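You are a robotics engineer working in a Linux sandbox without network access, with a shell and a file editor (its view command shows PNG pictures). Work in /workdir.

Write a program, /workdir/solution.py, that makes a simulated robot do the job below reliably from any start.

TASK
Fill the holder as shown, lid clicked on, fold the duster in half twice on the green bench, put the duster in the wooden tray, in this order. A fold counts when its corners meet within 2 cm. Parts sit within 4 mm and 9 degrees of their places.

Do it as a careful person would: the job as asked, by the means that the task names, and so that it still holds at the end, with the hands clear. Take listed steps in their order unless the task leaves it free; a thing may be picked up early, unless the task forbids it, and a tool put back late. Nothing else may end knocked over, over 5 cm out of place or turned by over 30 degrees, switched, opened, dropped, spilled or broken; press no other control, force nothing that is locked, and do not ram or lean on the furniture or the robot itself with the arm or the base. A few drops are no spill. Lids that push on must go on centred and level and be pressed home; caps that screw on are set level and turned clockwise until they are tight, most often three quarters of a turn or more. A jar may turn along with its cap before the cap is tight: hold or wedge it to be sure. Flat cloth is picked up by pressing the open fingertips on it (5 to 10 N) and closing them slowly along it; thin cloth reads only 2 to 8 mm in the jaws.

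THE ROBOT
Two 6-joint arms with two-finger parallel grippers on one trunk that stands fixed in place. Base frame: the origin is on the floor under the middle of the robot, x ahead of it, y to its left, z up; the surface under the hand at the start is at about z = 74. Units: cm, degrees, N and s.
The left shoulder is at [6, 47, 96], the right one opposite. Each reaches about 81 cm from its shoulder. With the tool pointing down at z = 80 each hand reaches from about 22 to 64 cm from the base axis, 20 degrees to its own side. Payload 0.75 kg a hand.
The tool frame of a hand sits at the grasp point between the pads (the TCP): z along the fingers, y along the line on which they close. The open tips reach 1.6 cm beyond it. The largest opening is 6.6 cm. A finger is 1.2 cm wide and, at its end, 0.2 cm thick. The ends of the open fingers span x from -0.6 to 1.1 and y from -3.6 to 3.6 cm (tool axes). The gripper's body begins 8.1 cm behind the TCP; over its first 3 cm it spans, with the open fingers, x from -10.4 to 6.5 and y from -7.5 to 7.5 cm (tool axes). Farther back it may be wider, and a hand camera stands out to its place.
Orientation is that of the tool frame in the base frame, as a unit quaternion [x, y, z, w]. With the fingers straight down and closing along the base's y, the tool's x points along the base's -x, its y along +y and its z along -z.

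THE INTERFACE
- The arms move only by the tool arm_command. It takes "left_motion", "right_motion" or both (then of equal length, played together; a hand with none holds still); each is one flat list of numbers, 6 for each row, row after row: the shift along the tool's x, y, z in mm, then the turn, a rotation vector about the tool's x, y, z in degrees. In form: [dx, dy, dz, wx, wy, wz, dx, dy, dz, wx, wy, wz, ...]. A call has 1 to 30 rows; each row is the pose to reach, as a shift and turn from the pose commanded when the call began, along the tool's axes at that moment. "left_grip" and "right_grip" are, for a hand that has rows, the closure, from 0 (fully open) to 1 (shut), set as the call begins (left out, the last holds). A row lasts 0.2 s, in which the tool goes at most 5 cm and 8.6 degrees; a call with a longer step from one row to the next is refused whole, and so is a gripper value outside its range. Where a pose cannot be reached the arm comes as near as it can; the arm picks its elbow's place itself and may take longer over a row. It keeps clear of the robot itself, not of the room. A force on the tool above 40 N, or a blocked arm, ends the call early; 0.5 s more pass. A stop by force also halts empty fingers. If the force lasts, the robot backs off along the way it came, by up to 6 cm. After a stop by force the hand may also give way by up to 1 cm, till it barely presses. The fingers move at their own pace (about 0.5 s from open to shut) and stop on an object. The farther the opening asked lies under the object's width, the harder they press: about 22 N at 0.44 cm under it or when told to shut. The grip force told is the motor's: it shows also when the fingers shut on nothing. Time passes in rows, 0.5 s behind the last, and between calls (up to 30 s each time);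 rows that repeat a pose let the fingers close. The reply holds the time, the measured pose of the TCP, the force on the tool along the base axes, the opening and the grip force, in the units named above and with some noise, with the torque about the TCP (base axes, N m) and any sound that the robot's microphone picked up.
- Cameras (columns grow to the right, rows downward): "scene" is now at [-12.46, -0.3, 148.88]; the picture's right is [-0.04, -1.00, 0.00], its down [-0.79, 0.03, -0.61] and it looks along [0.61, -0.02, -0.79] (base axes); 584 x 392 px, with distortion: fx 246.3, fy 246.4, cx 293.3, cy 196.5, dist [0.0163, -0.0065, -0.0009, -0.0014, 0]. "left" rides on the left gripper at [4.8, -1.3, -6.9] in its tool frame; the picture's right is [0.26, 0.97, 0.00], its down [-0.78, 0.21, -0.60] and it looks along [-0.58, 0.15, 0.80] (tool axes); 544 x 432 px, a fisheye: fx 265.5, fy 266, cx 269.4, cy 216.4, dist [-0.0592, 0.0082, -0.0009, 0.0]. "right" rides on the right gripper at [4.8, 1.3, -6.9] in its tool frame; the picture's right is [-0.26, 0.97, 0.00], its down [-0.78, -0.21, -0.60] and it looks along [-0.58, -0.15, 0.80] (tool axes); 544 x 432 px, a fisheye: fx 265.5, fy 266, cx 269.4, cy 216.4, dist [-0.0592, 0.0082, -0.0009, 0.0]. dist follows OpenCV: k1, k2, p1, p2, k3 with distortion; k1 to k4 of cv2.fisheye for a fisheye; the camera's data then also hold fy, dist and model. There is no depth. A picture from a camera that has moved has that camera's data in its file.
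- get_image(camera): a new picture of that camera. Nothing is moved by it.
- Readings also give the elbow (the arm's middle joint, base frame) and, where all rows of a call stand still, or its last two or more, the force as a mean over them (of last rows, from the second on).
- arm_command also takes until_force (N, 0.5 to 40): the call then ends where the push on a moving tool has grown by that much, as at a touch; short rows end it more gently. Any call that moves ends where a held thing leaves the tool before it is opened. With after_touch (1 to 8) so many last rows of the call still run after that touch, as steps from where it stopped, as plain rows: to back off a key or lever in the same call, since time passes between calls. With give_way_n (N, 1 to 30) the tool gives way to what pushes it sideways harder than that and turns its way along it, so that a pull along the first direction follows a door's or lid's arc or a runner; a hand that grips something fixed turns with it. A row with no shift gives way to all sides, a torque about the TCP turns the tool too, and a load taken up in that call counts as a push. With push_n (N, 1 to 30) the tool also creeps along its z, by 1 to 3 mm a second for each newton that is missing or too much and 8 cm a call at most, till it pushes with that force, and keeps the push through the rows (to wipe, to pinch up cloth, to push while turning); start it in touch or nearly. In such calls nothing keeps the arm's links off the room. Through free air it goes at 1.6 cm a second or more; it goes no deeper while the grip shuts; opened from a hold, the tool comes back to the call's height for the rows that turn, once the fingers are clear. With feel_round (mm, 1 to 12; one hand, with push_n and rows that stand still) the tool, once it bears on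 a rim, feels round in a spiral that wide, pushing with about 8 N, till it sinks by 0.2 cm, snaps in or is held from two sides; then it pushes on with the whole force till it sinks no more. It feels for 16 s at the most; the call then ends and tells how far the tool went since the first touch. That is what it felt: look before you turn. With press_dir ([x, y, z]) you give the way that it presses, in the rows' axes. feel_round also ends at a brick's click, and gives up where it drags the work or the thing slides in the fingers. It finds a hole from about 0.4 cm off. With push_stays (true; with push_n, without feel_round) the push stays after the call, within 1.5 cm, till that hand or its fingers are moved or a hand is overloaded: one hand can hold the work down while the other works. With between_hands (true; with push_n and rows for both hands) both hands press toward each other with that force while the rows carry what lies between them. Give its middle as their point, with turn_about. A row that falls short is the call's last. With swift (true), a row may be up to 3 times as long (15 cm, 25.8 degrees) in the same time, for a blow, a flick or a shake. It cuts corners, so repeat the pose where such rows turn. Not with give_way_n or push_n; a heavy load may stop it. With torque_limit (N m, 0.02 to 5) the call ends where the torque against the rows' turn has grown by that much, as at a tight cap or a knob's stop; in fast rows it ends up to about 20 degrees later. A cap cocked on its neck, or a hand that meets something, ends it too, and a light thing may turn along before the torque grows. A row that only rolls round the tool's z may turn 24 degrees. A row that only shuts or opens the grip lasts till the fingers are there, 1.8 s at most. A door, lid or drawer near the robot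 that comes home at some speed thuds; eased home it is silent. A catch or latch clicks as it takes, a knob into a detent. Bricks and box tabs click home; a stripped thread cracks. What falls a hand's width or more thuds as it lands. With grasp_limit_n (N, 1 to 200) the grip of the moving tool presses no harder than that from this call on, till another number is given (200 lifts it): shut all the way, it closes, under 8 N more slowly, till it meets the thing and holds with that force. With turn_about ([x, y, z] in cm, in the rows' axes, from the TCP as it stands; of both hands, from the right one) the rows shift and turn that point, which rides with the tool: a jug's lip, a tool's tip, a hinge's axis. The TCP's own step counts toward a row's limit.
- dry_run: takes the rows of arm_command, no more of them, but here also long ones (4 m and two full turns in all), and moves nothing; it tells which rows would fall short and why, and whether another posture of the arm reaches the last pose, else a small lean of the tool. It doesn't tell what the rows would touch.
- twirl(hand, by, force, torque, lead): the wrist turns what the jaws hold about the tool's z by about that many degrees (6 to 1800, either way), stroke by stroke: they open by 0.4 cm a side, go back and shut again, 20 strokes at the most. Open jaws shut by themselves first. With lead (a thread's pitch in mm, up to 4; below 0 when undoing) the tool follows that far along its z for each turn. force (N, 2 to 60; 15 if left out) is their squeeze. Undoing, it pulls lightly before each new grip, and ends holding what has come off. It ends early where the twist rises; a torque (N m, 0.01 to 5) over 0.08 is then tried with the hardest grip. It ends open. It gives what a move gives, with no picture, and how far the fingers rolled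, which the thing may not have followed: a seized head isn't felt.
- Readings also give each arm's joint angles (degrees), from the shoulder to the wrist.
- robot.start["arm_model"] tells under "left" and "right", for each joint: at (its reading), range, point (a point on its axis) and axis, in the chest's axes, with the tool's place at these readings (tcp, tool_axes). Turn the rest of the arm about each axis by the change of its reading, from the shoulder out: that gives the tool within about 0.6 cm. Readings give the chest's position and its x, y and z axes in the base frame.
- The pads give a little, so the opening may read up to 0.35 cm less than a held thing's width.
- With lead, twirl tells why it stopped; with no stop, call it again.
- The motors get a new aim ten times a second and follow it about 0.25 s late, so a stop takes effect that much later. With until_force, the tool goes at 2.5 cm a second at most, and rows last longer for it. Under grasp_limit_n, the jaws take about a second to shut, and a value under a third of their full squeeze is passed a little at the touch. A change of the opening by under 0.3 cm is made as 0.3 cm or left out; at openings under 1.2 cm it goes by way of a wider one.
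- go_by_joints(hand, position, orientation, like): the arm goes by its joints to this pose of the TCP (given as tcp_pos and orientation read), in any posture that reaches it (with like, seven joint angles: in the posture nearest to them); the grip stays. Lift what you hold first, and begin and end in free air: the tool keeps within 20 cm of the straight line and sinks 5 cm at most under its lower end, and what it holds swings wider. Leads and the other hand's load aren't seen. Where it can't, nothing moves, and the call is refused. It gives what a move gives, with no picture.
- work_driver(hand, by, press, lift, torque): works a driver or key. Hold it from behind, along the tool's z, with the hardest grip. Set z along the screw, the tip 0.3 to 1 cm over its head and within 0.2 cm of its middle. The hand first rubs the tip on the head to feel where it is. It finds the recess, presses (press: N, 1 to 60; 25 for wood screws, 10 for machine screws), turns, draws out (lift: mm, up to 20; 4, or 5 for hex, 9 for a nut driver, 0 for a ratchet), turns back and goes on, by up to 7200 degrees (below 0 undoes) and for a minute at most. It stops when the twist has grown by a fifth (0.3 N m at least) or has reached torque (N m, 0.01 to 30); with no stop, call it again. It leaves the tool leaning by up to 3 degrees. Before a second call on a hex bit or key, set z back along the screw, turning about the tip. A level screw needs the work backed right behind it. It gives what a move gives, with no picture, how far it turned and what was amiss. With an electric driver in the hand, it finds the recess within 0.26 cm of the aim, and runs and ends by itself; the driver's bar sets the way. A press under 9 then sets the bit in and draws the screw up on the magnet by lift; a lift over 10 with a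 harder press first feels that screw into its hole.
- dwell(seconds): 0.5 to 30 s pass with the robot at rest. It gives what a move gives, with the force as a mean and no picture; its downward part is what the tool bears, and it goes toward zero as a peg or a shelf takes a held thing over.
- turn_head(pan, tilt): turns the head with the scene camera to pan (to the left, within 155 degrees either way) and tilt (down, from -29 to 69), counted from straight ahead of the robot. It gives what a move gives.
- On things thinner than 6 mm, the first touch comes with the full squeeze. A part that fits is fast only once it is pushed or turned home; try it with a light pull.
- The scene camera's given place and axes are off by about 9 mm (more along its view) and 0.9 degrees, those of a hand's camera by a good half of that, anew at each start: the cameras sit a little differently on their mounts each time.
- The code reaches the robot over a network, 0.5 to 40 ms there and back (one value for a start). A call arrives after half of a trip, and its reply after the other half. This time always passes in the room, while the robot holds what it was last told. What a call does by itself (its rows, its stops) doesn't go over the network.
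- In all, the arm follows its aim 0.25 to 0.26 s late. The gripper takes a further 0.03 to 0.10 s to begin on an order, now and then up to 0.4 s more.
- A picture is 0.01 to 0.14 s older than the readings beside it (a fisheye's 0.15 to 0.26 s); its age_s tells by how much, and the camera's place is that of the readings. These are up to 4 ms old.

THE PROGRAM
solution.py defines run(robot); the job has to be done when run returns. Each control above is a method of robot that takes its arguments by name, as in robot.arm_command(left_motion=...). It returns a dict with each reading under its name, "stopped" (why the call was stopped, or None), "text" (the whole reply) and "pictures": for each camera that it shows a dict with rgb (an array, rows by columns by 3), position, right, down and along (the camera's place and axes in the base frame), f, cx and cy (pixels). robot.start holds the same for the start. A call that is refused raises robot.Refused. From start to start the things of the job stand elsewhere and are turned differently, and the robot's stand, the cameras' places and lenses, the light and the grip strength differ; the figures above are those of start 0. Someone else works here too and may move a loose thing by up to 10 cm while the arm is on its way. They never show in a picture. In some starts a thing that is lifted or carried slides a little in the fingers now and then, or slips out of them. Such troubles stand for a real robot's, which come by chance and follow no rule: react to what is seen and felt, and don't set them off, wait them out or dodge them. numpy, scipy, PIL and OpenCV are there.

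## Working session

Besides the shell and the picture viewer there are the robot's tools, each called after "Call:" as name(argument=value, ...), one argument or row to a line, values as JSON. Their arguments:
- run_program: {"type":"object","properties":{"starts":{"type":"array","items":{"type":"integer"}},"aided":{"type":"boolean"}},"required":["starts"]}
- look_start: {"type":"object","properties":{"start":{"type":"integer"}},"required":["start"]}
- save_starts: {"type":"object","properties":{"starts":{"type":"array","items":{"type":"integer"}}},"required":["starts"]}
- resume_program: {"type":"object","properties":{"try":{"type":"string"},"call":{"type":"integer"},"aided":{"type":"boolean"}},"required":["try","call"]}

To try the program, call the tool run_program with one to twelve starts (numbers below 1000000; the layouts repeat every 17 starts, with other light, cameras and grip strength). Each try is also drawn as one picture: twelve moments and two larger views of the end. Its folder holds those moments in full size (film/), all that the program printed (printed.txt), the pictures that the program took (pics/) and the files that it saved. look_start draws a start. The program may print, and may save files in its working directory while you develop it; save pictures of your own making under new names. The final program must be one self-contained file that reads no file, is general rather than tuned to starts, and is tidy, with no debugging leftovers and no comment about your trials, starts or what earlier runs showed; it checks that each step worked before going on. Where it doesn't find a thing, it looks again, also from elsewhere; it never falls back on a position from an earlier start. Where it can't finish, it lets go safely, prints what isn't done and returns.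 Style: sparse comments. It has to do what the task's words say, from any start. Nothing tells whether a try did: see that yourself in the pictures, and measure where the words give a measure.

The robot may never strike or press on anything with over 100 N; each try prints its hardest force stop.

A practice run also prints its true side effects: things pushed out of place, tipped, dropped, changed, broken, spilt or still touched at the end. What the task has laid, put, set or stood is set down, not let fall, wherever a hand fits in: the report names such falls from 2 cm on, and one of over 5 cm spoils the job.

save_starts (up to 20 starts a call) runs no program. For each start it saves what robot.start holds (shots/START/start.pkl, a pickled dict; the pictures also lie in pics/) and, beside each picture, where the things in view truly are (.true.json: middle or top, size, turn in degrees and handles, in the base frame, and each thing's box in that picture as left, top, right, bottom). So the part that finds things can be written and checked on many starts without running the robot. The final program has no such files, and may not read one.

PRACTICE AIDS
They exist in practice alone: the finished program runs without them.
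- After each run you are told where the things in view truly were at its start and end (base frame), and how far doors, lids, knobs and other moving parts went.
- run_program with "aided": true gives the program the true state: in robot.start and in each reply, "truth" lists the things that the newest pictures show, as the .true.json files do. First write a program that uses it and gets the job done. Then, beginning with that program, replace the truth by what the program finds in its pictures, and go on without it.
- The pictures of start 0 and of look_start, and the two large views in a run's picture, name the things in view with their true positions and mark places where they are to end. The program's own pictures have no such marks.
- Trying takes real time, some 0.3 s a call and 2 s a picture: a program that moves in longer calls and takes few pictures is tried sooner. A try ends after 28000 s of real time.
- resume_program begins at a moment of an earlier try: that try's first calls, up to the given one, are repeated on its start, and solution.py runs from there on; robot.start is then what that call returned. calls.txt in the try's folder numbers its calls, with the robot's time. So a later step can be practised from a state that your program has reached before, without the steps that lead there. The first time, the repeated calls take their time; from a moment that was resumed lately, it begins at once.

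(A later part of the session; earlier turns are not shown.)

```bash
cd /workdir; cat src/core.py src/cloth.py src/dev.py src/t_fast.py src/t_all.py src/y5.py
```

```text
"""Fills the polish holder, folds the duster twice and lays it in the tray (cm, degrees, N)."""
import itertools
from contextlib import suppress
from functools import cache

import cv2
import numpy as np
from scipy.ndimage import maximum_filter1d
from scipy.spatial import cKDTree
from scipy.spatial.transform import Rotation

BENCH = 74.0
AHEAD, LEFT, UP = np.eye(3)
OPEN = 6.6
TIP = 1.65


class Trouble(Exception):
    """A step that could not be done."""


class Setback(Trouble):
    """A step that went wrong and is worth another try."""


class NoWay(Setback):
    """A move that the arm can't make; nothing has been moved."""


# ---------------------------------------------------------------- geometry

def turn(vector):
    return cv2.Rodrigues(np.radians(np.asarray(vector, float)))[0]


def turn_of(matrix):
    return Rotation.from_matrix(matrix).as_rotvec(degrees=True)


def unit(v):
    v = np.asarray(v, float)
    return v / (np.linalg.norm(v, axis=-1, keepdims=True) + 1e-12)


def heading(v):
    return float(np.degrees(np.arctan2(v[1], v[0])))


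def wrap(angle, period=360.0):
    return (angle + period / 2) % period - period / 2


class Pose:
    def __init__(self, p=(0, 0, 0), R=None):
        self.p = np.array(p, float)
        self.R = np.eye(3) if R is None else np.array(R, float)

    def __matmul__(self, other):
        return Pose(self(other.p), self.R @ other.R)

    def __call__(self, points):
        return np.asarray(points, float) @ self.R.T + self.p

    def inverse(self):
        return Pose(-self.R.T @ self.p, self.R.T)

    def shifted(self, shift):
        return Pose(self.p + shift, self.R)

    def at_height(self, z):
        return Pose([self.p[0], self.p[1], z], self.R)

    def nudged(self, x):
        return Pose(self.p + x[:3], turn(x[3:6]) @ self.R)

    def toward(self, other, share):
        spin = turn_of(other.R @ self.R.T)
        return Pose(self.p + share * (other.p - self.p), turn(share * spin) @ self.R)

    def gap(self, other):
        return np.linalg.norm(other.p - self.p), np.linalg.norm(turn_of(other.R @ self.R.T))


def standing(x, y, yaw=0.0, z=BENCH):
    return Pose([x, y, z], turn([0, 0, yaw]))


def downward(yaw=0.0, lean=0.0):
    """Tool axes with the fingers down, the camera facing yaw and the tips swung that way by lean."""
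    return turn([0, 0, yaw]) @ turn([0, -lean, 0]) @ np.diag([-1.0, 1.0, -1.0])


def line(a, b, step=3.0):
    far, spin = a.gap(b)
    n = int(max(1, np.ceil(far / step), np.ceil(spin / 5.5)))
    return [a.toward(b, (i + 1) / n) for i in range(n)]


# ---------------------------------------------------------------- arms

JOINTS = [0, 1, 3, 4, 5, 6]
DEAD_BAND = np.array([0.27, 0.63, 0.38, 0.04, 0.04, 0.28])
SAG = np.array([0.0, -0.27, 0.0, 0.0, 0.0, 0.0])


class Arm:
    """Kinematics of one arm, with the joint and camera offsets that calibration finds."""

    def __init__(self, start, side):
        model = start["arm_model"][side]
        chest = Pose(start["chest position"], np.array(start["chest axes"]).T)
        self.side = side
        self.zero = np.array(model["at"])[JOINTS]
        self.limits = np.array(model["range"])[JOINTS]
        self.points = chest(np.array(model["point"])[JOINTS])
        self.axes = unit(np.array(model["axis"])[JOINTS] @ chest.R.T)
        tool_axes = Rotation.from_matrix(np.array(model["tool_axes"]).T).as_matrix()
        self.tool = chest @ Pose(model["tcp"], tool_axes)
        self.shoulder = self.points[1]
        self.wrist = self.tool.inverse()(self.points[4])
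        self.span = np.linalg.norm(np.diff(self.points[[1, 2, 4]], axis=0), axis=1).sum()
        self.offsets = np.zeros(6)
        self.lag = np.zeros(6)
        self.read(start)
        self.mount = self.forward(self.q).inverse() @ camera_pose(start["pictures"][side])
        self.eye = self.mount

    def read(self, reply):
        side = self.side
        told = Pose(reply[side + "_tcp_pos"], Rotation.from_quat(reply[side + "_orientation"]).as_matrix())
        self.q = self.solve(told, np.array(reply[side + "_joint angles"])[JOINTS])[0]
        self.width, self.squeeze = reply[side + "_width"], reply[side + "_gripper_force"]
        self.force = np.array(reply.get(side + "_mean force", reply[side + "_wrist_force"]))

    def chain(self, q):
        frame, axes, points = Pose(), [], []
        for axis, point, angle in zip(self.axes, self.points, q - self.zero):
            axes.append(frame.R @ axis)
            points.append(frame(point))
            R = turn(axis * angle)
            frame = frame @ Pose(point - R @ point, R)
        return frame @ self.tool, np.array(axes), np.array(points)

    def forward(self, q):
        return self.chain(q)[0]

    def solve(self, goal, q):
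        q = np.array(q, float)
        for _ in range(40):
            pose, axes, points = self.chain(q)
            J = np.c_[np.cross(axes, pose.p - points), 10 * axes].T
            error = np.r_[goal.p - pose.p, 10 * np.radians(turn_of(goal.R @ pose.R.T))]
            if np.abs(error).max() < 2e-3:
                return q, True
            step = np.degrees(np.linalg.solve(J.T @ J + 0.02 * np.eye(6), J.T @ error))
            q += step * min(1.0, 20.0 / np.abs(step).max())
        return q, False

    @property
    def pose(self):
        return self.forward(self.q + self.offsets)

    def posture(self, pose, seed=None, easy=False):
        """Joint readings that put the tool at pose, or None; easy leaves room for corrections."""
        if not self.spans([pose], 0.0):
            return None
        if seed is None:
            waist = heading(pose.p - self.shoulder) - heading(self.tool.p - self.shoulder)
            seed = np.array([self.zero[0] + waist * self.axes[0][2], 25, 85, 0, 70, 0.0])
            seed[5] = wrap(turn_of(self.forward(seed).R.T @ pose.R)[2] * (self.axes[5] @ self.tool.R[:, 2]))
        q, found = self.solve(pose, seed + self.offsets)
        q = q - self.offsets
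        spare = np.array([8, 4, 8, 12, 12, 12]) if easy else 1.5
        inside = (q > self.limits[:, 0] + spare).all() and (q < self.limits[:, 1] - spare).all()
        return q if found and inside and q[2] > (26 if easy else 9) and q[4] > (18 if easy else 8) else None

    def spans(self, poses, spare=0.75):
        return all(np.linalg.norm(pose(self.wrist) - self.shoulder) < self.span - spare for pose in poses)

    def keeps_to(self, poses):
        """Whether the arm can go through the poses without changing its posture."""
        q = None
        for pose in poses:
            q = self.posture(pose, q)
            if q is None or np.abs(q - self.limits.mean(1))[-1] > np.ptp(self.limits[-1]) / 2 - 10:
                return False
        return True

    def joint_path(self, poses, q=None):
        path, q = [], self.q if q is None else q
        for pose in poses:
            q = self.posture(pose, q)
            if q is None:
                raise NoWay(f"the {self.side} hand can't reach {pose.p.round(1)}")
            path.append(q)
        return path

    def rows(self, path, settle):
        """Rows that lead each joint by its dead band, so that the tool itself follows the path."""
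        last, lead, aims = self.q, np.zeros(6), []
        for q in path:
            lead = np.where(np.abs(q - last) > 0.02, np.sign(q - last) * DEAD_BAND, lead)
            aims.append(q + lead)
            last = q
        if settle:
            aims += [aims[-1], aims[-1], last]
        return self.aiming(aims)

    def aiming(self, aims):
        base = self.forward(self.q + self.lag + SAG).inverse()
        steps = [base @ self.forward(aim + SAG) for aim in aims]
        self.aim = aims[-1]
        return [float(v) for s in steps for v in np.r_[10 * s.p, turn_of(s.R)]]


def camera_pose(picture):
    axes = np.array([picture["right"], picture["down"], picture["along"]]).T
    return Pose(picture["position"], Rotation.from_matrix(axes).as_matrix())


class Rig:
    def __init__(self, robot):
        self.robot = robot
        self.left, self.right = Arm(robot.start, "left"), Arm(robot.start, "right")
        self.arms = (self.left, self.right)
        self.heard = ""

    def call(self, control, **arguments):
        try:
            reply = getattr(self.robot, control)(**arguments)
        except self.robot.Refused as refusal:
            raise Trouble(f"{control} was refused: {refusal}")
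        for arm in self.arms:
            arm.read(reply)
        self.heard += str(reply.get("heard") or "")
        return reply

    def play(self, paths, settle=True, pressing=False, **options):
        """Runs joint paths of equal length; pressing keeps what the arms fell short as their lag."""
        count = len(next(iter(paths.values())))
        for first in range(0, count, 26):
            final = first + 26 >= count
            motions = {arm.side + "_motion": arm.rows(path[first:first + 26], settle and final)
                       for arm, path in paths.items()}
            before = {arm: arm.q for arm in paths}
            reply = self.call("arm_command", **motions, **options)
            for arm, path in paths.items():
                if reply["stopped"]:
                    arm.lag = np.clip(arm.q - before[arm], -DEAD_BAND, DEAD_BAND)
                elif pressing or not (settle and final):
                    arm.lag = arm.aim - arm.q
                else:
                    arm.lag = np.clip(0.4 * (arm.aim - arm.q), -0.2, 0.2)
            if reply["stopped"]:
                break
        return reply

    def aim(self, arm, aims):
        """Gives the motors these angles as they are, to press with."""
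        reply = self.call("arm_command", **{arm.side + "_motion": arm.aiming(aims)})
        arm.lag = np.zeros(6) if reply["stopped"] else arm.aim - arm.q
        return reply

    def follow(self, arm, poses, step=3.0, **options):
        path, last = [], arm.pose
        for pose in poses:
            path += line(last, pose, step)
            last = pose
        return self.play({arm: arm.joint_path(path)}, **options)

    def together(self, goals, step=1.5, **options):
        """Moves the hands through their lists of poses in step with each other."""
        paths = {arm: [arm.pose] for arm in goals}
        for poses in zip(*goals.values()):
            n = max(len(line(path[-1], pose, step)) for path, pose in zip(paths.values(), poses))
            for path, pose in zip(paths.values(), poses):
                path += [path[-1].toward(pose, (i + 1) / n) for i in range(n)]
        return self.play({arm: arm.joint_path(path[1:]) for arm, path in paths.items()}, **options)

    def go(self, arm, *poses, within=None, **options):
        before = arm.force
        reply = self.follow(arm, poses, **options)
        for _ in range(4 if within else 0):
            far, spin = arm.pose.gap(poses[-1])
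            if reply["stopped"] or far + spin / 8 < within or np.linalg.norm(arm.force - before) > 8:
                break
            reply = self.follow(arm, poses[-1:])
        return reply

    def grip(self, arms, width, **options):
        for arm in [arms] if isinstance(arms, Arm) else arms:
            options.update({arm.side + "_motion": [0.0] * 6, arm.side + "_grip": float(np.clip(1 - width / OPEN, 0, 1))})
        return self.call("arm_command", **options)

    def push(self, arm, force, rows, **options):
        """Bears straight down with that force while the rows stand still."""
        down = [float(v) for v in -UP @ arm.pose.R]
        reply = self.call("arm_command", **{arm.side + "_motion": [0.0] * 6 * rows}, push_n=force, press_dir=down, **options)
        arm.lag = np.zeros(6)
        return reply


# ---------------------------------------------------------------- the duster

FINGERTIP = np.array([0.3, 0.0, TIP])
HEEL = np.array([0.78, 0.0, TIP])
STIFFNESS = 700.0
YELLOWNESS = np.float32([-0.6, 1, 0])


class Outline:
    """The duster's border as one view shows it, taken as lying at the height z."""

    def __init__(self, view, others, known=None, z=BENCH + 0.15, brink=0.0):
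        spacing = 0.125 if known else 0.25
        xs, ys = np.arange(12, 90, spacing), np.arange(-76, 42, spacing)
        grid = np.dstack([*np.meshgrid(xs, ys), np.full((len(ys), len(xs)), z)])
        pixels = view.project(grid)
        seen = sample(view.free & (1 - covered(view, others)), pixels, cv2.INTER_NEAREST) * (xs > brink)
        warm, yellow = (seen * sample(tone, pixels) for tone in (view.tones[..., 0], view.tones @ YELLOWNESS))
        if known:
            hull = cv2.convexHull(((known.points[:, :2] - (xs[0], ys[0])) / spacing).astype(np.int32))
            inside = cv2.fillConvexPoly(np.zeros_like(seen), hull, 1)
            sure = seen & cv2.erode(inside, np.ones((33, 33), np.uint8)) > 0
            # Glare bleaches the yellow, but the duster stays redder than the bench and less red than wood.
            own = max(np.median(warm[sure]) if sure.any() else 0, 0.12)
            mask = (warm > 0.5 * own) & (warm < 1.25 * own) & (yellow + 0.6 * warm > -0.02) | (warm > 0.5 * own) & (yellow > 0.2)
            mask &= cv2.dilate(inside, np.ones((49, 49), np.uint8)) > 0
        else:
            sure = (yellow > 0.27) & (sample(view.likeness("yellow"), pixels) > 0.5)
            mask = (yellow > 0.15) | (yellow > 0.07) & (sample(view.likeness("sheen"), pixels) > 0.5)
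        mask = cv2.morphologyEx(mask.astype(np.uint8), cv2.MORPH_OPEN, np.ones((5, 5) if known else (3, 3), np.uint8))
        count, labels = cv2.connectedComponents(mask)
        votes = np.bincount(labels[sure & (mask > 0)], minlength=count)
        if votes.max() * spacing ** 2 < 15:
            raise Setback("the duster is not to be seen")
        mask = (votes > (0.02 if known else 0.99) * votes.max())[labels].astype(np.uint8)
        contours = cv2.findContours(mask, cv2.RETR_EXTERNAL, cv2.CHAIN_APPROX_NONE)[0]
        columns, rows = np.vstack(contours)[:, 0].T
        self.points = grid[rows, columns] * (1, 1, 0) + BENCH * UP
        self.clear = cv2.erode(seen, np.ones((7, 7), np.uint8))[rows, columns] > 0
        self.area = sum(cv2.contourArea(contour) for contour in contours) * spacing ** 2
        centre, _, angle = cv2.minAreaRect(self.points[:, :2].astype(np.float32))
        local = standing(*centre, wrap(angle, 90)).inverse()(self.points)
        # Near left, near right, far right, far left.
        self.corners = self.points[[np.argmax(local @ (x, y, 0)) for x, y in ((-1, 1), (-1, -1), (1, -1), (1, 1))]]

    def box(self):
        """The corners, squared up along the far edge; that is a fold line, and straight."""
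        a, b = self.corners[2:]
        frame = standing(*(a + b)[:2] / 2, heading(b - a) - 90)
        xs, ys, _ = frame.inverse()(self.points).T
        near = (np.abs(xs) < 2) & (np.abs(ys) < 0.35 * np.linalg.norm(b - a))
        frame = frame @ Pose(R=turn([0, 0, -np.degrees(np.polyfit(ys[near], xs[near], 1)[0])]))
        xs, ys, _ = frame.inverse()(self.corners).T
        return frame(np.c_[(xs + xs[[1, 0, 3, 2]]) / 2, (ys + ys[::-1]) / 2, np.zeros(4)])

    def lies_within(self, other):
        """Whether all that shows of the duster lies inside the other outline."""
        hull = cv2.convexHull(other.points[:, :2].astype(np.float32))
        return np.mean([cv2.pointPolygonTest(hull, (x, y), True) < -1.0 for x, y, _ in self.points[::3]]) < 0.03

    def crossing(self, origin, way, width=1.5):
        """Where a ray from a point inside leaves the border for good; None where that is hidden."""
        rays = self.points - origin
        along = rays @ way
        near = (np.abs(np.cross(rays, way)[:, 2]) < width) & (along > 0)
        if near.any():
            near &= self.clear & (along > along[near].max() - 1.5)
        return origin + way * np.median(along[near]) if near.sum() > 3 else None


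def layer_edges(view, frame, places, reach=4.0):
    """How far along the frame's x the lower and the upper layer begin, at these places along its y."""
    step = 0.05
    xs, ys = np.arange(-1.5, 3.5, step), np.arange(-reach, reach + 0.01, 0.1)
    pixels = view.project(frame(np.dstack([*np.meshgrid(xs, ys), np.full((len(ys), len(xs)), 0.1)])))
    warm = sample(view.tones[..., 0], pixels)
    lower = xs[np.argmax((warm > 0.5 * np.median(warm[:, -20:])) & (xs >= xs[warm[:, xs < 0.5].argmin(1), None]), 1)]
    lower = np.polyval(np.polyfit(ys, lower, int(reach)), ys)
    # The upper layer's edge shows as a thin dark line.
    light = np.log(sample(view.lens["rgb"][..., :2].astype(np.float32).sum(2), pixels) + 20)
    dark = np.minimum(np.roll(light, 4, 1), np.roll(light, -4, 1)) - light
    dark[(xs < lower[:, None] + 0.3) | (xs > xs[-5])] = 0
    lines = [x + slope * ys for x in xs[20:-15] for slope in np.arange(-0.14, 0.15, 0.02)]
    scores = [dark[np.arange(len(ys)), np.clip(np.searchsorted(xs, line), 0, len(xs) - 1)].mean() for line in lines]
    upper = lines[np.argmax(scores)] if max(scores) > 0.022 else lower
    return np.interp(places, ys, lower), np.interp(places, ys, upper)


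def bench_edge(view):
    """How far ahead the bench begins."""
    xs, ys = np.arange(12, 45, 0.25), np.arange(-20, 16)
    green = sample(view.likeness("green yellow"), view.project(np.dstack([*np.meshgrid(xs, ys), np.full((len(ys), len(xs)), BENCH)])))
    return xs[np.argmax(np.cumsum((0.5 - green).mean(0)))]


def fingertips(spot, R):
    return Pose(spot - R @ FINGERTIP, R)


# ---- development only
import pickle, time
STATE = ''
np.set_printoptions(precision=2, suppress=True, linewidth=200)


class Spy:
    def __init__(self, robot):
        self._r = robot; self.start = robot.start; self.Refused = robot.Refused
        self.state = None; self.log = []; self.truth = {}; self.n = 0; self.note(robot.start)

    def note(self, r):
        for t in r.get("truth") or []:
            self.truth[t["name"] + ("_top" if "top" in t else "")] = t

    def __getattr__(self, name):
        def f(**kw):
            r = getattr(self._r, name)(**kw); self.n += 1
            self.note(r)
            self.log.append((name, kw, {k: v for k, v in r.items() if k != "text"}))
            extra = {k: v for k, v in r.items() if v is not None and not k.startswith(("stops so far", "stopped in", "left_", "right_", "chest", "head", "left j", "right j")) and k not in ("t", "text", "truth", "pictures", "taken")}
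            if extra: print("   #%d" % self.n, str(extra).replace("the force on the tool changed by as much as was asked", "touch").split("; the commanded")[0].replace("{'stopped': ", ""), extra.get("heard", ""))
            return r
        return f

    def save(self):
        pickle.dump(dict(start=self.start, log=self.log, state=self.state), open("log.pkl", "wb"))


import builtins
def print(*a, **k):
    with open("debug.txt", "a") as f: builtins.print(*[round(float(x), 2) if isinstance(x, (float, np.floating)) else x for x in a], file=f)
    if a and str(a[0]).startswith(("TROUBLE", "Not done", "Done")): builtins.print(*a)


NAMES = {'tin': 'polish tin', 'lid': 'red lid', 'bottle': 'lemon oil bottle', 'brush': 'round wax brush', 'pale stick': 'pale filler stick', 'dark stick': 'dark filler stick'}


def DEV(f, part):
    T = f.cell.robot.truth
    if NAMES[part.name] not in T or "green bench_top" not in T: return "#%d" % f.cell.robot.n
    t = T[NAMES[part.name]]; b = T["green bench_top"]["top"]
    x, y, _ = Holder.sockets.get(part.name, Holder.sockets["tin"])
    return "#%d true %s tilt %s" % (f.cell.robot.n, np.array(t["centre"]) - [b[0] - 10 + x, b[1] + 34 + y, 74 + part.height / 2], t.get("tilt"))


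def dump_state(cell, name="state.pkl"):
    P = lambda p: None if p is None else (p.p, p.R)
    r = cell.rig.call("dwell", seconds=0.5)
    pickle.dump(dict(start=cell.robot.state["start"] if cell.robot.state else cell.robot.start, t=r["t"], key=r["left_tcp_pos"] + r["right_tcp_pos"], n=cell.robot.n, x=cell.survey.x,
                     arms=[(a.offsets, P(a.eye), a.lag) for a in cell.rig.arms],
                     bodies=[P(b.pose) for b in (cell.holder, cell.tray, cell.leaflet, *cell.parts)]), open(name, "wb"))
    print("state", name, cell.robot.n)


def load_state(spy, S=None):
    import glob
    now = spy.start
    if S is None and STATE: S = pickle.load(open("/workdir/states/%s.pkl" % STATE, "rb"))
    if S is None:
        all = [pickle.load(open(f, "rb")) for f in glob.glob("/workdir/states/*.pkl")]
        S = min(all, key=lambda S: abs(S["t"] - now["t"]) + np.abs(np.array(S["key"]) - (now["left_tcp_pos"] + now["right_tcp_pos"])).sum())
    spy.start = S["start"]; spy.state = S
    cell = Cell(spy)
    cell.survey = Survey(cell.rig.arms); cell.survey.x = S["x"]
    for a, (o, e, lag) in zip(cell.rig.arms, S["arms"]):
        a.offsets, a.eye, a.lag = o, Pose(*e), lag
        a.read(now)
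    for b, p in zip((cell.holder, cell.tray, cell.leaflet, *cell.parts), S["bodies"]):
        b.pose = p and Pose(*p)
    spy.start = now
    return cell


def SNAP(f, tag, cams):
    spy = f.cell.robot
    if "duster" not in spy.truth: return print(spy.n, tag, 'w', f.left.width, f.right.width)
    if not tag.startswith("outline"):
        for c in cams or ("scene",): spy.get_image(camera=c)
    d = spy.truth["duster"]; C = np.array(d["own_corners"]); D = np.linalg.norm(C[:, None] - C, axis=2); Q = C - C[3]
    S = lambda v: ' '.join('%.1f' % a for a in v).replace('-0.0', '0').replace('0.0', '0')
    w = ('w', f.left.width, f.right.width) if tag[:3] in 'pin han gri' else ()
    if D.max() > 20:
        return print(spy.n, tag, 'c3', S(C[3][:2]), 'c0', S(Q[0, :2]), 'c1-2', S((C[1] - C[2])[:2]), 'c2', S(Q[2, :2]), *w)
    if tag != 'hanging': Q = Q @ turn([0, 0, 0 if C[3, 1] > -8 and tag[0] != '(' else heading(C.mean(0) - d['centre']) - 135])
    print(spy.n, tag, 'c3', S(C[3][:2]), 'x', S(Q[:3, 0]), 'y', S(Q[:3, 1]), *(('z', S(Q[:3, 2])) if np.abs(Q[:, 2]).max() > 0.45 else ()), 'ALL %.1f' % D.max(), *w)


def DESC(hands):
    return [(round(heading(-t.R[:, 0])), round(np.degrees(np.arcsin(-t.R[2, 0])))) for t in hands.values()]


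def run(robot):
    import glob
    spy = Spy(robot); t0 = time.time()
    try:
        key = lambda s: np.r_[s["left_tcp_pos"], s["right_tcp_pos"], s["pictures"]["scene"]["position"], s["pictures"]["scene"]["f"]]
        all = {int(f.split('/')[-1][:-4]): pickle.load(open(f, "rb")) for f in glob.glob("/workdir/cal/*.pkl")}
        n = min(all, key=lambda n: np.abs(key(all[n]["start"]) - key(robot.start)).sum())
        S = all[n]; S["bodies"][3:] = [None] * 6
        cell = load_state(spy, S)
        for arm in cell.rig.arms: arm.lag = np.zeros(6)
        for starts, v in VARIANTS:
            if n in starts: V.update(v); print("V", v)
        cell.park(*cell.rig.arms)
        f = Folder(cell)
        f.fold_twice()
        if V.get('stow', 1): f.stow()
    except Trouble as e:
        print("TROUBLE", e)
    finally:
        print('time', time.time() - t0)
        robot.turn_head(pan=150, tilt=-20)
        spy.save()


def run(robot):
    spy = Spy(robot); t0 = time.time()
    try:
        cell = Cell(spy)
        views = prepare(cell)
        try: Filler(cell).fill(views)
        except Trouble as e: print("TROUBLE", e)
        cell.park(cell.rig.left)
        dump_state(cell, 'filled.pkl'); print('time', time.time() - t0)
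        f = Folder(cell)
        f.fold_twice()
        dump_state(cell, 'f2.pkl')
        f.stow()
    except Trouble as e:
        print("TROUBLE", e)
    finally:
        print('time', time.time() - t0)
        spy.save()

old_pinch = Folder.pinch
def pinch(self, edges, hands, layered):
    crease, hands = old_pinch(self, edges, hands, layered)
    if not layered:
        hands = {arm: hands[arm].shifted(s * V.get('spread', 0) / 2 * LEFT) for arm, s in zip(self.arms, (1, -1))}
    return crease, hands
Folder.pinch = pinch
```

```bash
cd /workdir; cat src/vision.py
```

```text
# ---------------------------------------------------------------- pictures

# Ranges of log(red/green), log(green/blue) and log(green), each counted from the bench's own colour.
COLOURS = {
    "green": ((-0.2, 0.07), (-0.12, 0.12), (-0.8, 0.5)),
    "yellow": ((0.12, 0.5), (0.27, 3.0), (-0.3, 2.0)),
    "sheen": ((0.2, 0.3), (0.25, 0.5), (0.2, 2.0)),
    "wax": ((0.18, 0.4), (0.13, 0.8), (0.0, 2.0)),
    "red": ((0.4, 3.0), (-0.25, 0.08), (-2.0, 0.6)),
    "walnut": ((0.22, 0.5), (-0.08, 0.1), (-0.65, 0.2)),
    "russet": ((0.45, 0.65), (-0.05, 0.12), (-1.0, -0.1)),
    "umber": ((0.2, 0.6), (-0.1, 0.22), (-3.0, -0.6)),
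    "amber": ((0.45, 1.0), (0.22, 1.5), (-1.3, 0.2)),
    "cream": ((0.11, 0.32), (-0.03, 0.26), (-0.4, 2.0)),
    "straw": ((0.18, 0.4), (0.2, 0.48), (-0.6, 2.0)),
    "beech": ((0.3, 0.56), (0.1, 0.32), (-1.1, 0.7)),
    "black": ((0.0, 0.26), (-0.22, 0.12), (-3.0, -0.85)),
    "grey": ((0.04, 0.2), (-0.26, -0.08), (-1.3, 0.3)),
    "steel": ((0.08, 0.3), (-0.22, 0.02), (-0.8, 2.0)),
    "paper": ((0.06, 0.32), (-0.3, -0.03), (0.25, 2.0)),
}

# The finger on the +y side with the jaws shut: corners of its sections, from the tip to the carriage.
FINGER = [((-0.19, 0.78), (0.0, 0.23), TIP), ((-1.45, 1.5), (0.33, 1.85), -1.8), ((-2.15, 1.9), (0.52, 2.55), -3.75),
          ((-2.5, 2.75), (0.6, 2.7), -4.7), ((-2.6, 2.9), (0.6, 2.7), -5.3), ((-2.1, 2.2), (0.6, 2.7), -6.6)]
FINGER_LINES = [((-0.19, -0.01, TIP), (-1.8, 0.43, -2.8), (0, 1, 0)),
                ((0.77, 0.23, TIP), (1.68, 2.11, -2.8), (-0.5, -1, 0)),
                ((-0.15, -0.01, TIP), (0.8, -0.01, TIP), (0, 0, -1))]


def sample(image, pixels, how=cv2.INTER_LINEAR):
    flat = np.asarray(pixels, np.float32).reshape(-1, 2)
    grid = np.zeros((len(flat) // 512 + 1, 512, 2), np.float32)
    grid.reshape(-1, 2)[:len(flat)] = flat
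    values = cv2.remap(image, grid, None, how).reshape(-1, *image.shape[2:])
    return values[:len(flat)].reshape(pixels.shape[:-1] + image.shape[2:])


class View:
    """One picture, with its lens, its colours and the pixels that the hand leaves free."""

    def __init__(self, picture, arm=None):
        self.lens = picture
        self.told = self.pose = camera_pose(picture)
        self.arm = arm
        rgb = np.ascontiguousarray(picture["rgb"], np.uint8)
        lab = cv2.cvtColor(rgb.astype(np.float32) / 255, cv2.COLOR_RGB2LAB)
        self.lab = cv2.GaussianBlur(lab * np.float32([1.5, 1.5, 1.5]), (0, 0), 0.6)
        logs = np.log(cv2.GaussianBlur(rgb.astype(np.float32), (0, 0), 0.7) + 12)
        self.tones = np.dstack([logs[..., 0] - logs[..., 1], logs[..., 1] - logs[..., 2], logs[..., 1]])
        self.maps = {}
        self.lit = np.ones(rgb.shape[:2], np.uint8)
        if arm:
            self.width, self.q = arm.width, arm.q
            rows, columns = np.indices(self.lit.shape)
            radius = np.hypot(columns - picture["cx"], rows - picture["cy"])
            rim = np.percentile(radius[rgb.max(2) > 45], 99.5)
            self.lit = (radius < rim).astype(np.uint8)
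        self.free = self.lit
        self.refresh()
        self.tones -= self.bench_tone()
        self.ground, self.murky = self.likeness("green"), 0

    def refresh(self):
        if not self.arm:
            return
        self.tool = self.arm.forward(self.q + self.arm.offsets)
        self.pose = self.tool @ self.arm.eye
        hidden = np.zeros_like(self.lit)
        for side in (-1, 1):
            rings = [np.array([[x, side * (y + self.width / 2), z] for x in xs for y in ys]) for xs, ys, z in FINGER]
            for a, b in zip(rings, rings[1:]):
                for s in np.arange(4) / 4:
                    piece = np.r_[a + s * (b - a), a + (s + 0.25) * (b - a)]
                    cv2.fillConvexPoly(hidden, cv2.convexHull(self.project(self.tool(piece)).astype(np.int32)), 1)
        self.free = self.lit & (1 - cv2.dilate(hidden, np.ones((7, 7), np.uint8)))

    def bench_tone(self):
        spots = np.mgrid[25:95:0.7, -65:65:0.7, BENCH:BENCH + 1].reshape(3, -1).T
        pixels = self.project(spots)
        tones = sample(self.tones, pixels[self.sees(pixels)])
        if len(tones) < 50:
            tones = self.tones[self.free > 0]
        unlike = tones[:, 0] + np.maximum(0, np.abs(tones[:, 1] - 0.17) - 0.15) + np.maximum(0, 4.2 - tones[:, 2])
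        tone = np.median(tones[unlike <= np.percentile(unlike, 12)], 0)
        for _ in range(4):
            near = (np.abs(tones - tone) < (0.07, 0.07, 0.5)).all(1)
            tone = np.median(tones[near], 0) if near.any() else tone
        return tone

    def discount(self, holder):
        """Lets the holder's top count as bare ground, and leaves its dark sides and sockets out of the reckoning."""
        edges = holder.edges[:, :3]
        top = silhouette(self, holder.pose(edges))
        for x, y, r in holder.sockets.values():
            top &= 1 - silhouette(self, holder.pose((r + 0.3) * ring(16)[0] + (x, y, holder.height)))
        if (top & self.free).sum() > 200:
            unlike = (self.tones - np.median(self.tones[top & self.free > 0], 0)) / np.float32([0.08, 0.1, 0.35])
            self.ground = np.where(top, np.exp(-(unlike ** 2).sum(2)), self.likeness("green"))
            self.murky = silhouette(self, holder.pose(np.r_[edges, edges * (1.05, 1.02, 0)])) & (1 - top)

    def project(self, points):
        x, y, z = np.moveaxis((points - self.pose.p) @ self.pose.R, -1, 0)
        k = self.lens["dist"]
        if self.lens["model"] == "fisheye":
            radius = np.hypot(x, y) + 1e-9
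            angle = np.minimum(np.arctan2(radius, z), 1.8)
            a2 = angle * angle
            gain = angle * (1 + a2 * (k[0] + a2 * (k[1] + a2 * (k[2] + a2 * k[3])))) / radius
            x, y = x * gain, y * gain
        else:
            z = np.maximum(z, 0.5 * np.hypot(x, y))
            x, y = x / z, y / z
            r2 = x * x + y * y
            gain = 1 + r2 * (k[0] + r2 * k[1])
            x, y = (x * gain + 2 * k[2] * x * y + k[3] * (r2 + 2 * x * x),
                    y * gain + 2 * k[3] * x * y + k[2] * (r2 + 2 * y * y))
        return np.stack([x * self.lens["f"] + self.lens["cx"], y * self.lens["fy"] + self.lens["cy"]], -1)

    def on_plane(self, points, z):
        """Where the lines of sight through the points meet the level z."""
        rays = points - self.pose.p
        return self.pose.p + rays * (z - self.pose.p[2]) / rays[..., 2:]

    def sees(self, pixels):
        return sample(self.free, pixels, cv2.INTER_NEAREST) > 0

    def likeness(self, colours):
        """How well each pixel fits one of the colours named, from 0 to 1."""
        if colours not in self.maps:
            fits = []
            for name in colours.split():
                low, high = np.float32(COLOURS[name]).T
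                beyond = np.maximum(0, np.maximum(low - self.tones, self.tones - high)) / np.float32([0.045, 0.05, 0.15])
                fits.append(np.exp(-(beyond ** 2).sum(2)))
            self.maps[colours] = np.max(fits, 0)
        return self.maps[colours]


# ---------------------------------------------------------------- shapes

class Body:
    """A rigid thing. Its surface is given as points, its edges as points with the face beside them."""

    symmetry = halo = last_seen = None
    channels = (1.0, 1.0, 1.0)

    def __init__(self, name):
        self.name = name
        self.pose = None
        self.skin_rows, self.edge_rows, self.colours = [], [], []

    def colour_index(self, colours):
        if colours not in self.colours:
            self.colours.append(colours)
        return self.colours.index(colours)

    def add_skin(self, points, normals, colours):
        index = np.full(len(points), self.colour_index(colours))
        self.skin_rows.append(np.c_[points, np.broadcast_to(normals, points.shape), index])

    def add_edge(self, points, tangents, inward, normals, colours):
        vectors = [np.broadcast_to(v, points.shape) for v in (tangents, inward, normals)]
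        self.edge_rows.append(np.column_stack([points, *vectors, np.full(len(points), self.colour_index(colours))]))

    def add_border(self, corners, normal, colours, spacing, sign=1):
        """Straight edges round a face, or with sign -1 round a hole in it."""
        corners = np.array(corners, float)
        for a, b in zip(corners, np.roll(corners, -1, 0)):
            n = max(2, int(np.linalg.norm(b - a) / spacing))
            inward = unit(np.cross(normal, b - a))
            inward *= sign * np.sign(inward @ (corners.mean(0) - a))
            self.add_edge(a + np.outer((np.arange(n) + 1) / (n + 1), b - a), unit(b - a), inward, normal, colours)

    def add_block(self, half_x, half_y, height, top, sides, spacing):
        foot = np.array([[half_x, half_y, 0], [-half_x, half_y, 0], [-half_x, -half_y, 0], [half_x, -half_y, 0]])
        self.add_border(foot + height * UP, UP, top, spacing)
        for a, b in zip(foot, np.roll(foot, -1, 0)) if sides else ():
            self.add_border([a, b, b + height * UP, a + height * UP], unit(a + b), sides, spacing)

    def finish(self):
        self.skin, self.edges = np.vstack(self.skin_rows), np.vstack(self.edge_rows)

    def contour(self, eye):
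        """The edges seen from eye, in the body's own frame."""
        facing = (unit(eye - self.edges[:, :3]) * self.edges[:, 9:12]).sum(1)
        return self.edges[facing > 0.12]

    def surround(self, R, rays):
        """Points just outside the outline, where the bench is expected to show."""
        if self.halo is not None:
            return self.halo @ R.T
        axis = R[:, 2]
        across = unit(np.cross(axis, rays))[:, None]
        ahead = unit(np.cross(rays, across[:, 0]))[:, None]
        levels = np.linspace(0, self.height, 5)[:, None] * axis
        wide = 1.2 * self.radius + 0.5
        long = wide * np.abs(rays @ axis)[:, None, None] + 0.5
        return np.concatenate([levels + wide * across, levels - wide * across,
                               levels[-1] + long * ahead, levels[0] - long * ahead], 1)

    def depth_outside(self, points):
        """Roughly how far points in the body's own frame lie outside it."""
        across = np.abs(points[..., :2]) - self.half
        along = np.abs(points[..., 2] - self.height / 2) - self.height / 2
        beyond = np.concatenate([across, along[..., None]], -1)
        return np.linalg.norm(np.maximum(beyond, 0), axis=-1) + np.minimum(beyond.max(-1), 0)

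    def solid(self):
        """Points all through the body."""
        r = self.radius
        points = np.mgrid[-r:r:7j, -r:r:7j, 0:self.height:9j].reshape(3, -1).T
        return points[self.depth_outside(points) < 0.25]

    def hides(self, points, eye):
        rays = points[:, None] + unit(eye - points)[:, None] * (0.2 + 16 * np.linspace(0, 1, 36)[:, None] ** 1.6)
        return (self.depth_outside(self.pose.inverse()(rays)) < -0.04).any(1)


def ring(n):
    angles = (np.arange(n) + 0.5) * 2 * np.pi / n
    out = np.c_[np.cos(angles), np.sin(angles), np.zeros(n)]
    return out, np.cross(UP, out)


class Turned(Body):
    """A round thing, from its profile: rows of radius, height and the colours up to the next row."""

    def __init__(self, name, profile):
        super().__init__(name)
        self.radii, self.levels = np.array([row[:2] for row in profile if row[0]], float).T
        self.radius, self.height = self.radii.max(), self.levels.max()
        self.bands = []
        for i, (r0, z0, colours) in enumerate(profile[:-1]):
            if not colours:
                continue
            r1, z1 = profile[i + 1][:2]
            length = np.hypot(r1 - r0, z1 - z0)
            dr, dz = (r1 - r0) / length, (z1 - z0) / length
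            self.bands.append((r0, z0, dr, dz, length, self.colour_index(colours)))
            for r, z, sign, neighbour in ((r0, z0, 1, profile[i - 1]), (r1, z1, -1, profile[i + 1])):
                if r > 0 and neighbour[2] != colours:
                    out, along = ring(int(12 + 14 * r))
                    self.add_edge(r * out + z * UP, along, sign * (dr * out + dz * UP), dz * out - dr * UP, colours)
            n = int(np.ceil(length / 1.0))
            for s in (np.arange(n) + 0.5) * length / n:
                out = ring(int(4 + 4 * (r0 + s * dr)))[0]
                self.add_skin((r0 + s * dr) * out + (z0 + s * dz) * UP, dz * out - dr * UP, colours)
        self.finish()

    def contour(self, eye):
        rows = [super().contour(eye)]
        for r0, z0, dr, dz, length, index in self.bands:
            cosine = (r0 + dr * (eye[2] - z0) / (dz + 1e-9)) / np.hypot(*eye[:2])
            if abs(cosine) > 0.92 or length < 0.6:
                continue
            s = np.arange(0.2, length - 0.1, 0.3)[:, None]
            for angle in np.arctan2(eye[1], eye[0]) + np.array([-1, 1]) * np.arccos(cosine):
                out = np.array([np.cos(angle), np.sin(angle), 0])
                normal, along = dz * out - dr * UP, dr * out + dz * UP
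                rest = np.tile(np.r_[along, -normal, normal, index], (len(s), 1))
                rows.append(np.c_[r0 * out + z0 * UP + s * along, rest])
        return np.vstack(rows)

    def depth_outside(self, points):
        z = points[..., 2]
        across = np.hypot(points[..., 0], points[..., 1]) - np.interp(z, self.levels, self.radii)
        along = np.abs(z - self.height / 2) - self.height / 2
        return np.hypot(np.maximum(across, 0), np.maximum(along, 0)) + np.minimum(np.maximum(across, along), 0)


class Eased(Body):
    """A square block with rounded edges, given by their centre lines; only its outline is sharp enough to fit."""

    symmetry = 90

    def add_rounds(self, points, tangent, faces, colours):
        for yaw in range(0, 360, 90):
            R = turn([0, 0, yaw])
            self.add_edge(np.array(points) @ R.T, R @ tangent, R @ faces[0], R @ faces[1], colours)

    def contour(self, eye):
        rows = self.edges
        ray = unit(eye - rows[:, :3])
        outline = (ray * rows[:, 6:9]).sum(1) * (ray * rows[:, 9:12]).sum(1) < 0
        rows, out = rows[outline], unit(np.cross(rows[:, 3:6], ray))[outline]
        out *= np.sign((out * (rows[:, 6:9] + rows[:, 9:12])).sum(1))[:, None]
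        points = rows[:, :3] - self.depth_outside(rows[:, :3])[:, None] * out
        return np.c_[points, rows[:, 3:6], -out, out, rows[:, 12]]


class Stick(Eased):
    half, radius, height = (0.8, 0.8), 0.8, 6.2

    def __init__(self, name, colours):
        super().__init__(name)
        self.add_rounds([[0.62, 0.62, z] for z in np.arange(0.4, 5.9, 0.25)], UP, (AHEAD, LEFT), colours)
        for z, face in ((0.18, -UP), (6.02, UP)):
            self.add_rounds([[0.62, y, z] for y in np.linspace(-0.5, 0.5, 7)], LEFT, (AHEAD, face), colours)
        side = np.array([[0.8, y, z] for y in (-0.35, 0.35) for z in np.arange(0.6, 6, 1.0)])
        for yaw in range(0, 360, 90):
            self.add_skin(side @ turn([0, 0, yaw]).T, turn([0, 0, yaw]) @ AHEAD, colours)
        self.add_skin(0.45 * ring(4)[0] + self.height * UP, UP, colours)
        self.finish()


class Holder(Body):
    """The block's +y end has the tin's socket; its +x side is the far one in the leaflet."""

    symmetry, half, height = 360, (4.0, 11.5), 2.38
    sockets = {"tin": (0, 7.6, 2.7), "bottle": (0, 0.8, 1.9), "brush": (0, -4.6, 1.5),
               "pale stick": (-2.1, -9.4, 0.9), "dark stick": (2.1, -9.4, 0.9)}

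    def __init__(self):
        super().__init__("holder")
        self.add_block(*self.half, self.height, "walnut", None, 0.4)
        top = np.mgrid[-3.3:3.4:1.1, -10.8:10.9:1.2, self.height:self.height + 1].reshape(3, -1).T
        for name, (x, y, r) in self.sockets.items():
            centre = np.array([x, y, self.height])
            if "stick" in name:
                self.add_border(centre + r * 2 ** 0.5 * ring(4)[0], UP, "walnut", 0.25, -1)
            else:
                out, along = ring(int(12 + 14 * r))
                self.add_edge(centre + r * out, along, out, UP, "walnut")
            self.add_skin(centre + 0.5 * r * ring(10)[0], UP, "umber walnut" if r > 2 else "umber")
            top = top[np.linalg.norm(top - centre, axis=1) > r + 0.4]
        self.add_skin(top, UP, "walnut")
        self.finish()
        self.halo = halo(4.9, 12.4, self.height)


class Tray(Eased):
    half, height, floor = (12.5, 12.5), 3.0, 0.5
    channels = (0.0, 1.3, 0.0)

    def __init__(self):
        super().__init__("tray")
        for x, z, face in ((12.22, 2.7, UP), (11.93, 0.54, -UP)):
            self.add_rounds([[x, y, z] for y in np.linspace(-10.5, 10.5, 31)], LEFT, (AHEAD, face), "beech walnut umber")
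        self.add_skin(np.mgrid[-11.5:11.6:2.3, -11.5:11.6:2.3, 2.5:3].reshape(3, -1).T, UP, "beech umber walnut")
        self.finish()
        self.halo = halo(14.0, 14.0, 1.5)


class Leaflet(Body):
    """An A3 card that leans back; its frame lies in the middle of its foot."""

    slope, height = np.array([0.451, 0.0, 0.892]), 26.6

    def __init__(self):
        super().__init__("leaflet")
        normal, side = np.array([-0.892, 0.0, 0.451]), np.array([0.0, 1.0, 0.0])
        corners = [21 * side, -21 * side, 29.7 * self.slope - 21 * side, 29.7 * self.slope + 21 * side]
        self.add_border(corners, normal, "paper", 1.0)
        self.add_skin(np.array([s * self.slope + y * side for s in (1, 2, 9, 16, 28) for y in range(-20, 21, 2)]), normal, "paper")
        self.finish()
        self.halo = np.array([[-1.5, y, 0] for y in range(-20, 21, 2)] + [[x, y, 0] for x in range(0, 12) for y in (-23, 23)])

    def depth_outside(self, points):
        x, y, z = np.moveaxis(points, -1, 0)
        return np.max([0.451 * z - 0.892 * x, np.abs(y) - 21, z - self.height], 0)


def halo(half_x, half_y, z):
    """Points just outside a block, where the bench is expected to show."""
    xs, ys = np.arange(-half_x, half_x, 1.0), np.arange(-half_y, half_y, 1.0)
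    return np.array([[s * x, s * half_y, z] for x in xs for s in (-1, 1)] + [[s * half_x, s * y, z] for y in ys for s in (-1, 1)])


class Fingers(Body):
    """The outline of both fingers, in the tool frame."""

    def __init__(self, width):
        super().__init__("fingers")
        for side in (-1, 1):
            for a, b, inward in FINGER_LINES:
                a, b = (np.array([x, side * (y + width / 2), z]) for x, y, z in (a, b))
                n = int(5 * np.linalg.norm(b - a))
                points = a + np.outer((np.arange(n) + 1) / (n + 1), b - a)
                self.add_edge(points, unit(b - a), np.multiply(inward, (1, side, 1)), UP, "black grey")
        self.edges = np.vstack(self.edge_rows)

    def contour(self, eye):
        return self.edges


def make_parts():
    return [
        Turned("tin", [(0, 0, "steel"), (2.6, 0, None), (2.6, 1.27, "red beech"), (2.6, 2.9, None), (2.6, 4.05, None),
                       (2.35, 4.2, "wax"), (0, 4.2, None)]),
        Turned("lid", [(0, -0.05, "red walnut"), (2.85, -0.05, "red"), (2.85, 1.04, None), (2.75, 1.2, "red walnut"), (0, 1.2, None)]),
        Turned("bottle", [(1.8, 0.15, "umber black amber"), (1.8, 1.95, "cream"), (1.8, 5.22, "amber"),
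                          (1.8, 6.0, "amber"), (0.85, 7.5, None), (1.02, 7.8, "black"), (1.02, 9.35, None),
                          (1.0, 9.4, "grey black"), (0, 9.4, None)]),
        Turned("brush", [(1.38, 0.2, "beech umber"), (1.4, 2.35, "beech umber"), (0.84, 5.05, "beech umber"),
                         (1.11, 6.58, None), (1.11, 8.22, "cream straw"), (1.39, 11.2, "cream"), (0, 11.2, None)]),
        Stick("dark stick", "umber walnut russet"),
        Stick("pale stick", "straw cream"),
    ]


# ---------------------------------------------------------------- finding and fitting

def appearance(body, R, places, views, others=()):
    """For each place: how well the body shows there, turned by R (1 at best), and how much of it is in view."""
    points, normals, index = body.skin[:, :3] @ R.T, body.skin[:, 3:6] @ R.T, body.skin[:, 6]
    gains, weights = np.zeros(len(places)), np.zeros(len(places))
    for view in views:
        free = view.free & (1 - covered(view, others)) & (1 - view.murky)
        ray = unit(view.pose.p - places - points.mean(0))
        facing = np.maximum(ray @ normals.T - 0.1, 0)
        pixels = view.project(places[:, None] + points)
        weight = facing * sample(free, pixels, cv2.INTER_NEAREST) / (facing.sum(1)[:, None] + 1e-6)
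        fit = np.zeros(weight.shape)
        for i, colours in enumerate(body.colours):
            fit[:, index == i] = sample(view.likeness(colours) * (1 - view.ground), pixels[:, index == i])
        share = weight.sum(1)
        pixels = view.project(places[:, None] + body.surround(R, ray))
        around = sample(free, pixels, cv2.INTER_NEAREST)
        clutter = (around * (1 - sample(view.ground, pixels))).sum(1)
        gains += (weight * (2 * fit - 1)).sum(1) - 0.7 * share * (clutter + 0.5) / (around.sum(1) + 1)
        weights += share
    return gains / (weights + 0.15 * len(views) ** 0.5), weights


def shows_rim(lid, views):
    """Whether a dark wall shows inside the lid's outline, as it does when it lies on its back."""
    rays, rises = lid.pose(ring(24)[0][:, None] * np.arange(1.7, 2.95, 0.08)[:, None] + lid.height * UP), [0.0]
    for view in views:
        pixels = view.project(rays)
        pixels = pixels[view.sees(pixels).all(1)]
        reds = sample(view.tones, pixels) @ (1, 0, 1)
        rises += list(((reds[:, 4:] - reds[:, :-4]) * sample(view.likeness("red"), pixels[:, 4:])).max(1))
    print("  rim", np.percentile(rises, 85))
    return np.percentile(rises, 85) > 0.17


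def silhouette(view, points):
    return cv2.fillConvexPoly(np.zeros_like(view.free), cv2.convexHull(view.project(points).astype(np.int32)), 1)


def covered(view, bodies):
    mask = np.zeros_like(view.free)
    for body in bodies:
        mask |= silhouette(view, body.pose(np.r_[body.skin[:, :3], body.edges[:, :3]]))
    return mask


def search(body, views, xs, ys, turns, z=BENCH, others=()):
    """The best score and pose of the body on a grid of places, for any of the rotations given."""
    places = np.array([[x, y, z] for x in xs for y in ys])
    best = (-np.inf, None)
    for R in turns:
        scores = appearance(body, R, places, views, others)[0]
        if scores.max() > best[0]:
            best = (scores.max(), Pose(places[scores.argmax()], R))
    return best


def spun(body, pose, yaw):
    """The pose turned about the upright through the body's middle."""
    middle = body.height / 2 * UP
    R = turn([0, 0, yaw]) @ pose.R
    return Pose(pose(middle) - R @ middle, R)


def search_near(body, views, pose, reach, step, yaws=(0,), others=()):
    offsets = np.arange(-reach, reach + step / 2, step)
    found = [search(body, views, p.p[0] + offsets, p.p[1] + offsets, [p.R], p.p[2], others)
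             for p in (spun(body, pose, yaw) for yaw in yaws)]
    return max(found, key=lambda pair: pair[0])


def best_fit(fits):
    return max(fits, key=lambda fit: fit.merit)


def match_edges(body, pose, view, reach, others):
    """Pairs the body's visible edge points with the picture's edges within reach pixels."""
    rows = body.contour(pose.inverse()(view.pose.p))
    points = pose(rows[:, :3])
    pixels = view.project(points)
    own = isinstance(body, Fingers)
    keep = sample(view.lit if own else view.free, pixels, cv2.INTER_NEAREST) > 0
    for other in others:
        keep[keep] = ~other.hides(points[keep], view.pose.p)
    if isinstance(body, Turned):
        before, body.pose = body.pose, pose
        keep[keep] = ~body.hides(points[keep], view.pose.p)
        body.pose = before
    rows, points, pixels = rows[keep], points[keep], pixels[keep]
    along = unit(view.project(points + 0.01 * rows[:, 3:6] @ pose.R.T) - pixels)
    across = np.c_[-along[:, 1], along[:, 0]]
    across *= np.sign((across * (view.project(points + 0.01 * rows[:, 6:9] @ pose.R.T) - pixels)).sum(1))[:, None]
    steps = np.arange(-reach - 1.0, reach + 1.1, 0.5)
    track = pixels[:, None] + across[:, None] * steps[:, None]
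    profile = sum(sample(view.lab, track + k * along[:, None]) for k in (-1.2, 0, 1.2)) / 3
    slope = np.linalg.norm((profile[:, 2:] - profile[:, :-2]) * body.channels, axis=2)
    steps, track = steps[1:-1], track[:, 1:-1]
    fit = np.zeros(slope.shape)
    for i, colours in enumerate(body.colours):
        mine = rows[:, 12] == i
        fit[mine] = sample(view.likeness(colours), track[mine] + 2 * across[mine, None])
    peak = np.zeros(slope.shape, bool)
    peak[:, 1:-1] = (slope[:, 1:-1] >= slope[:, :-2]) & (slope[:, 1:-1] > slope[:, 2:])
    peak &= sample(view.lit if own else view.free, track, cv2.INTER_NEAREST) > 0
    merit = peak * (slope > 3) * np.sqrt(slope) * (0.25 + fit) * np.exp(-0.5 * (steps / reach) ** 2)
    n, i = np.arange(len(rows)), np.clip(merit.argmax(1), 1, len(steps) - 2)
    a, b, c = slope[n, i - 1], slope[n, i], slope[n, i + 1]
    found = merit[n, i] > 0
    offset = steps[i] + 0.25 * (a - c) / np.minimum(a - 2 * b + c, -1e-6)
    weight = np.minimum(b / 10, 1) * (0.3 + 0.7 * fit[n, i])
    return rows[found, :3], (pixels + across * offset[:, None])[found], across[found], weight[found], len(rows)


class Fit:
    """A body's pose fitted to the edges in views; spread is how far it may stray (cm and degrees)."""

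    def __init__(self, body, views, guess, spread, reaches=(6, 4, 2.5, 2), others=(), pivot=(0, 0, 0), start=None):
        stiffness = np.diag(1 / np.square(spread))
        pose = start or guess
        nearest = min(np.linalg.norm(pose(body.edges[:, :3].mean(0)) - view.pose.p) for view in views)
        zoom = 1.0 if isinstance(body, Fingers) else np.clip(14 / nearest, 1.0, 1.6)
        for reach in zoom * np.array(reaches):
            matches = [match_edges(body, pose, view, reach, others) for view in views]
            for _ in range(4):
                J, misses, weights = self.equations(pose, pivot, views, matches)
                scale = max(0.5, reach / 4)
                weights = weights / (1 + (misses / scale) ** 2) / (2.5 * scale) ** 2
                self.information = J.T @ (J * weights[:, None])
                strayed = np.r_[pose(pivot) - guess(pivot), turn_of(pose.R @ guess.R.T)]
                x = -np.linalg.solve(self.information + stiffness, J.T @ (weights * misses) + stiffness @ strayed)
                R = turn(x[3:]) @ pose.R
                pose = Pose(pose(pivot) + x[:3] - R @ pivot, R)
        self.pose = pose
        self.expected = sum(match[4] for match in matches)
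        self.support = (np.abs(misses) < zoom).sum() / max(self.expected, 25)
        self.merit = (1 / (1 + (2 * misses / zoom) ** 2)).sum() / max(self.expected, 25)
        self.doubt = np.sqrt(np.diag(np.linalg.inv(self.information + stiffness)))

    @staticmethod
    def equations(pose, pivot, views, matches):
        blocks = []
        for view, (local, pixels, across, weight, _) in zip(views, matches):
            points = pose(local)
            now = view.project(points)
            slope = np.column_stack([((view.project(points + 1e-3 * e) - now) * across).sum(1) / 1e-3 for e in np.eye(3)])
            spin = np.radians(np.cross(points - pose(pivot), slope))
            blocks.append(np.c_[slope, spin, ((now - pixels) * across).sum(1), weight])
        table = np.vstack(blocks)
        return table[:, :6], table[:, 6], table[:, 7]
```

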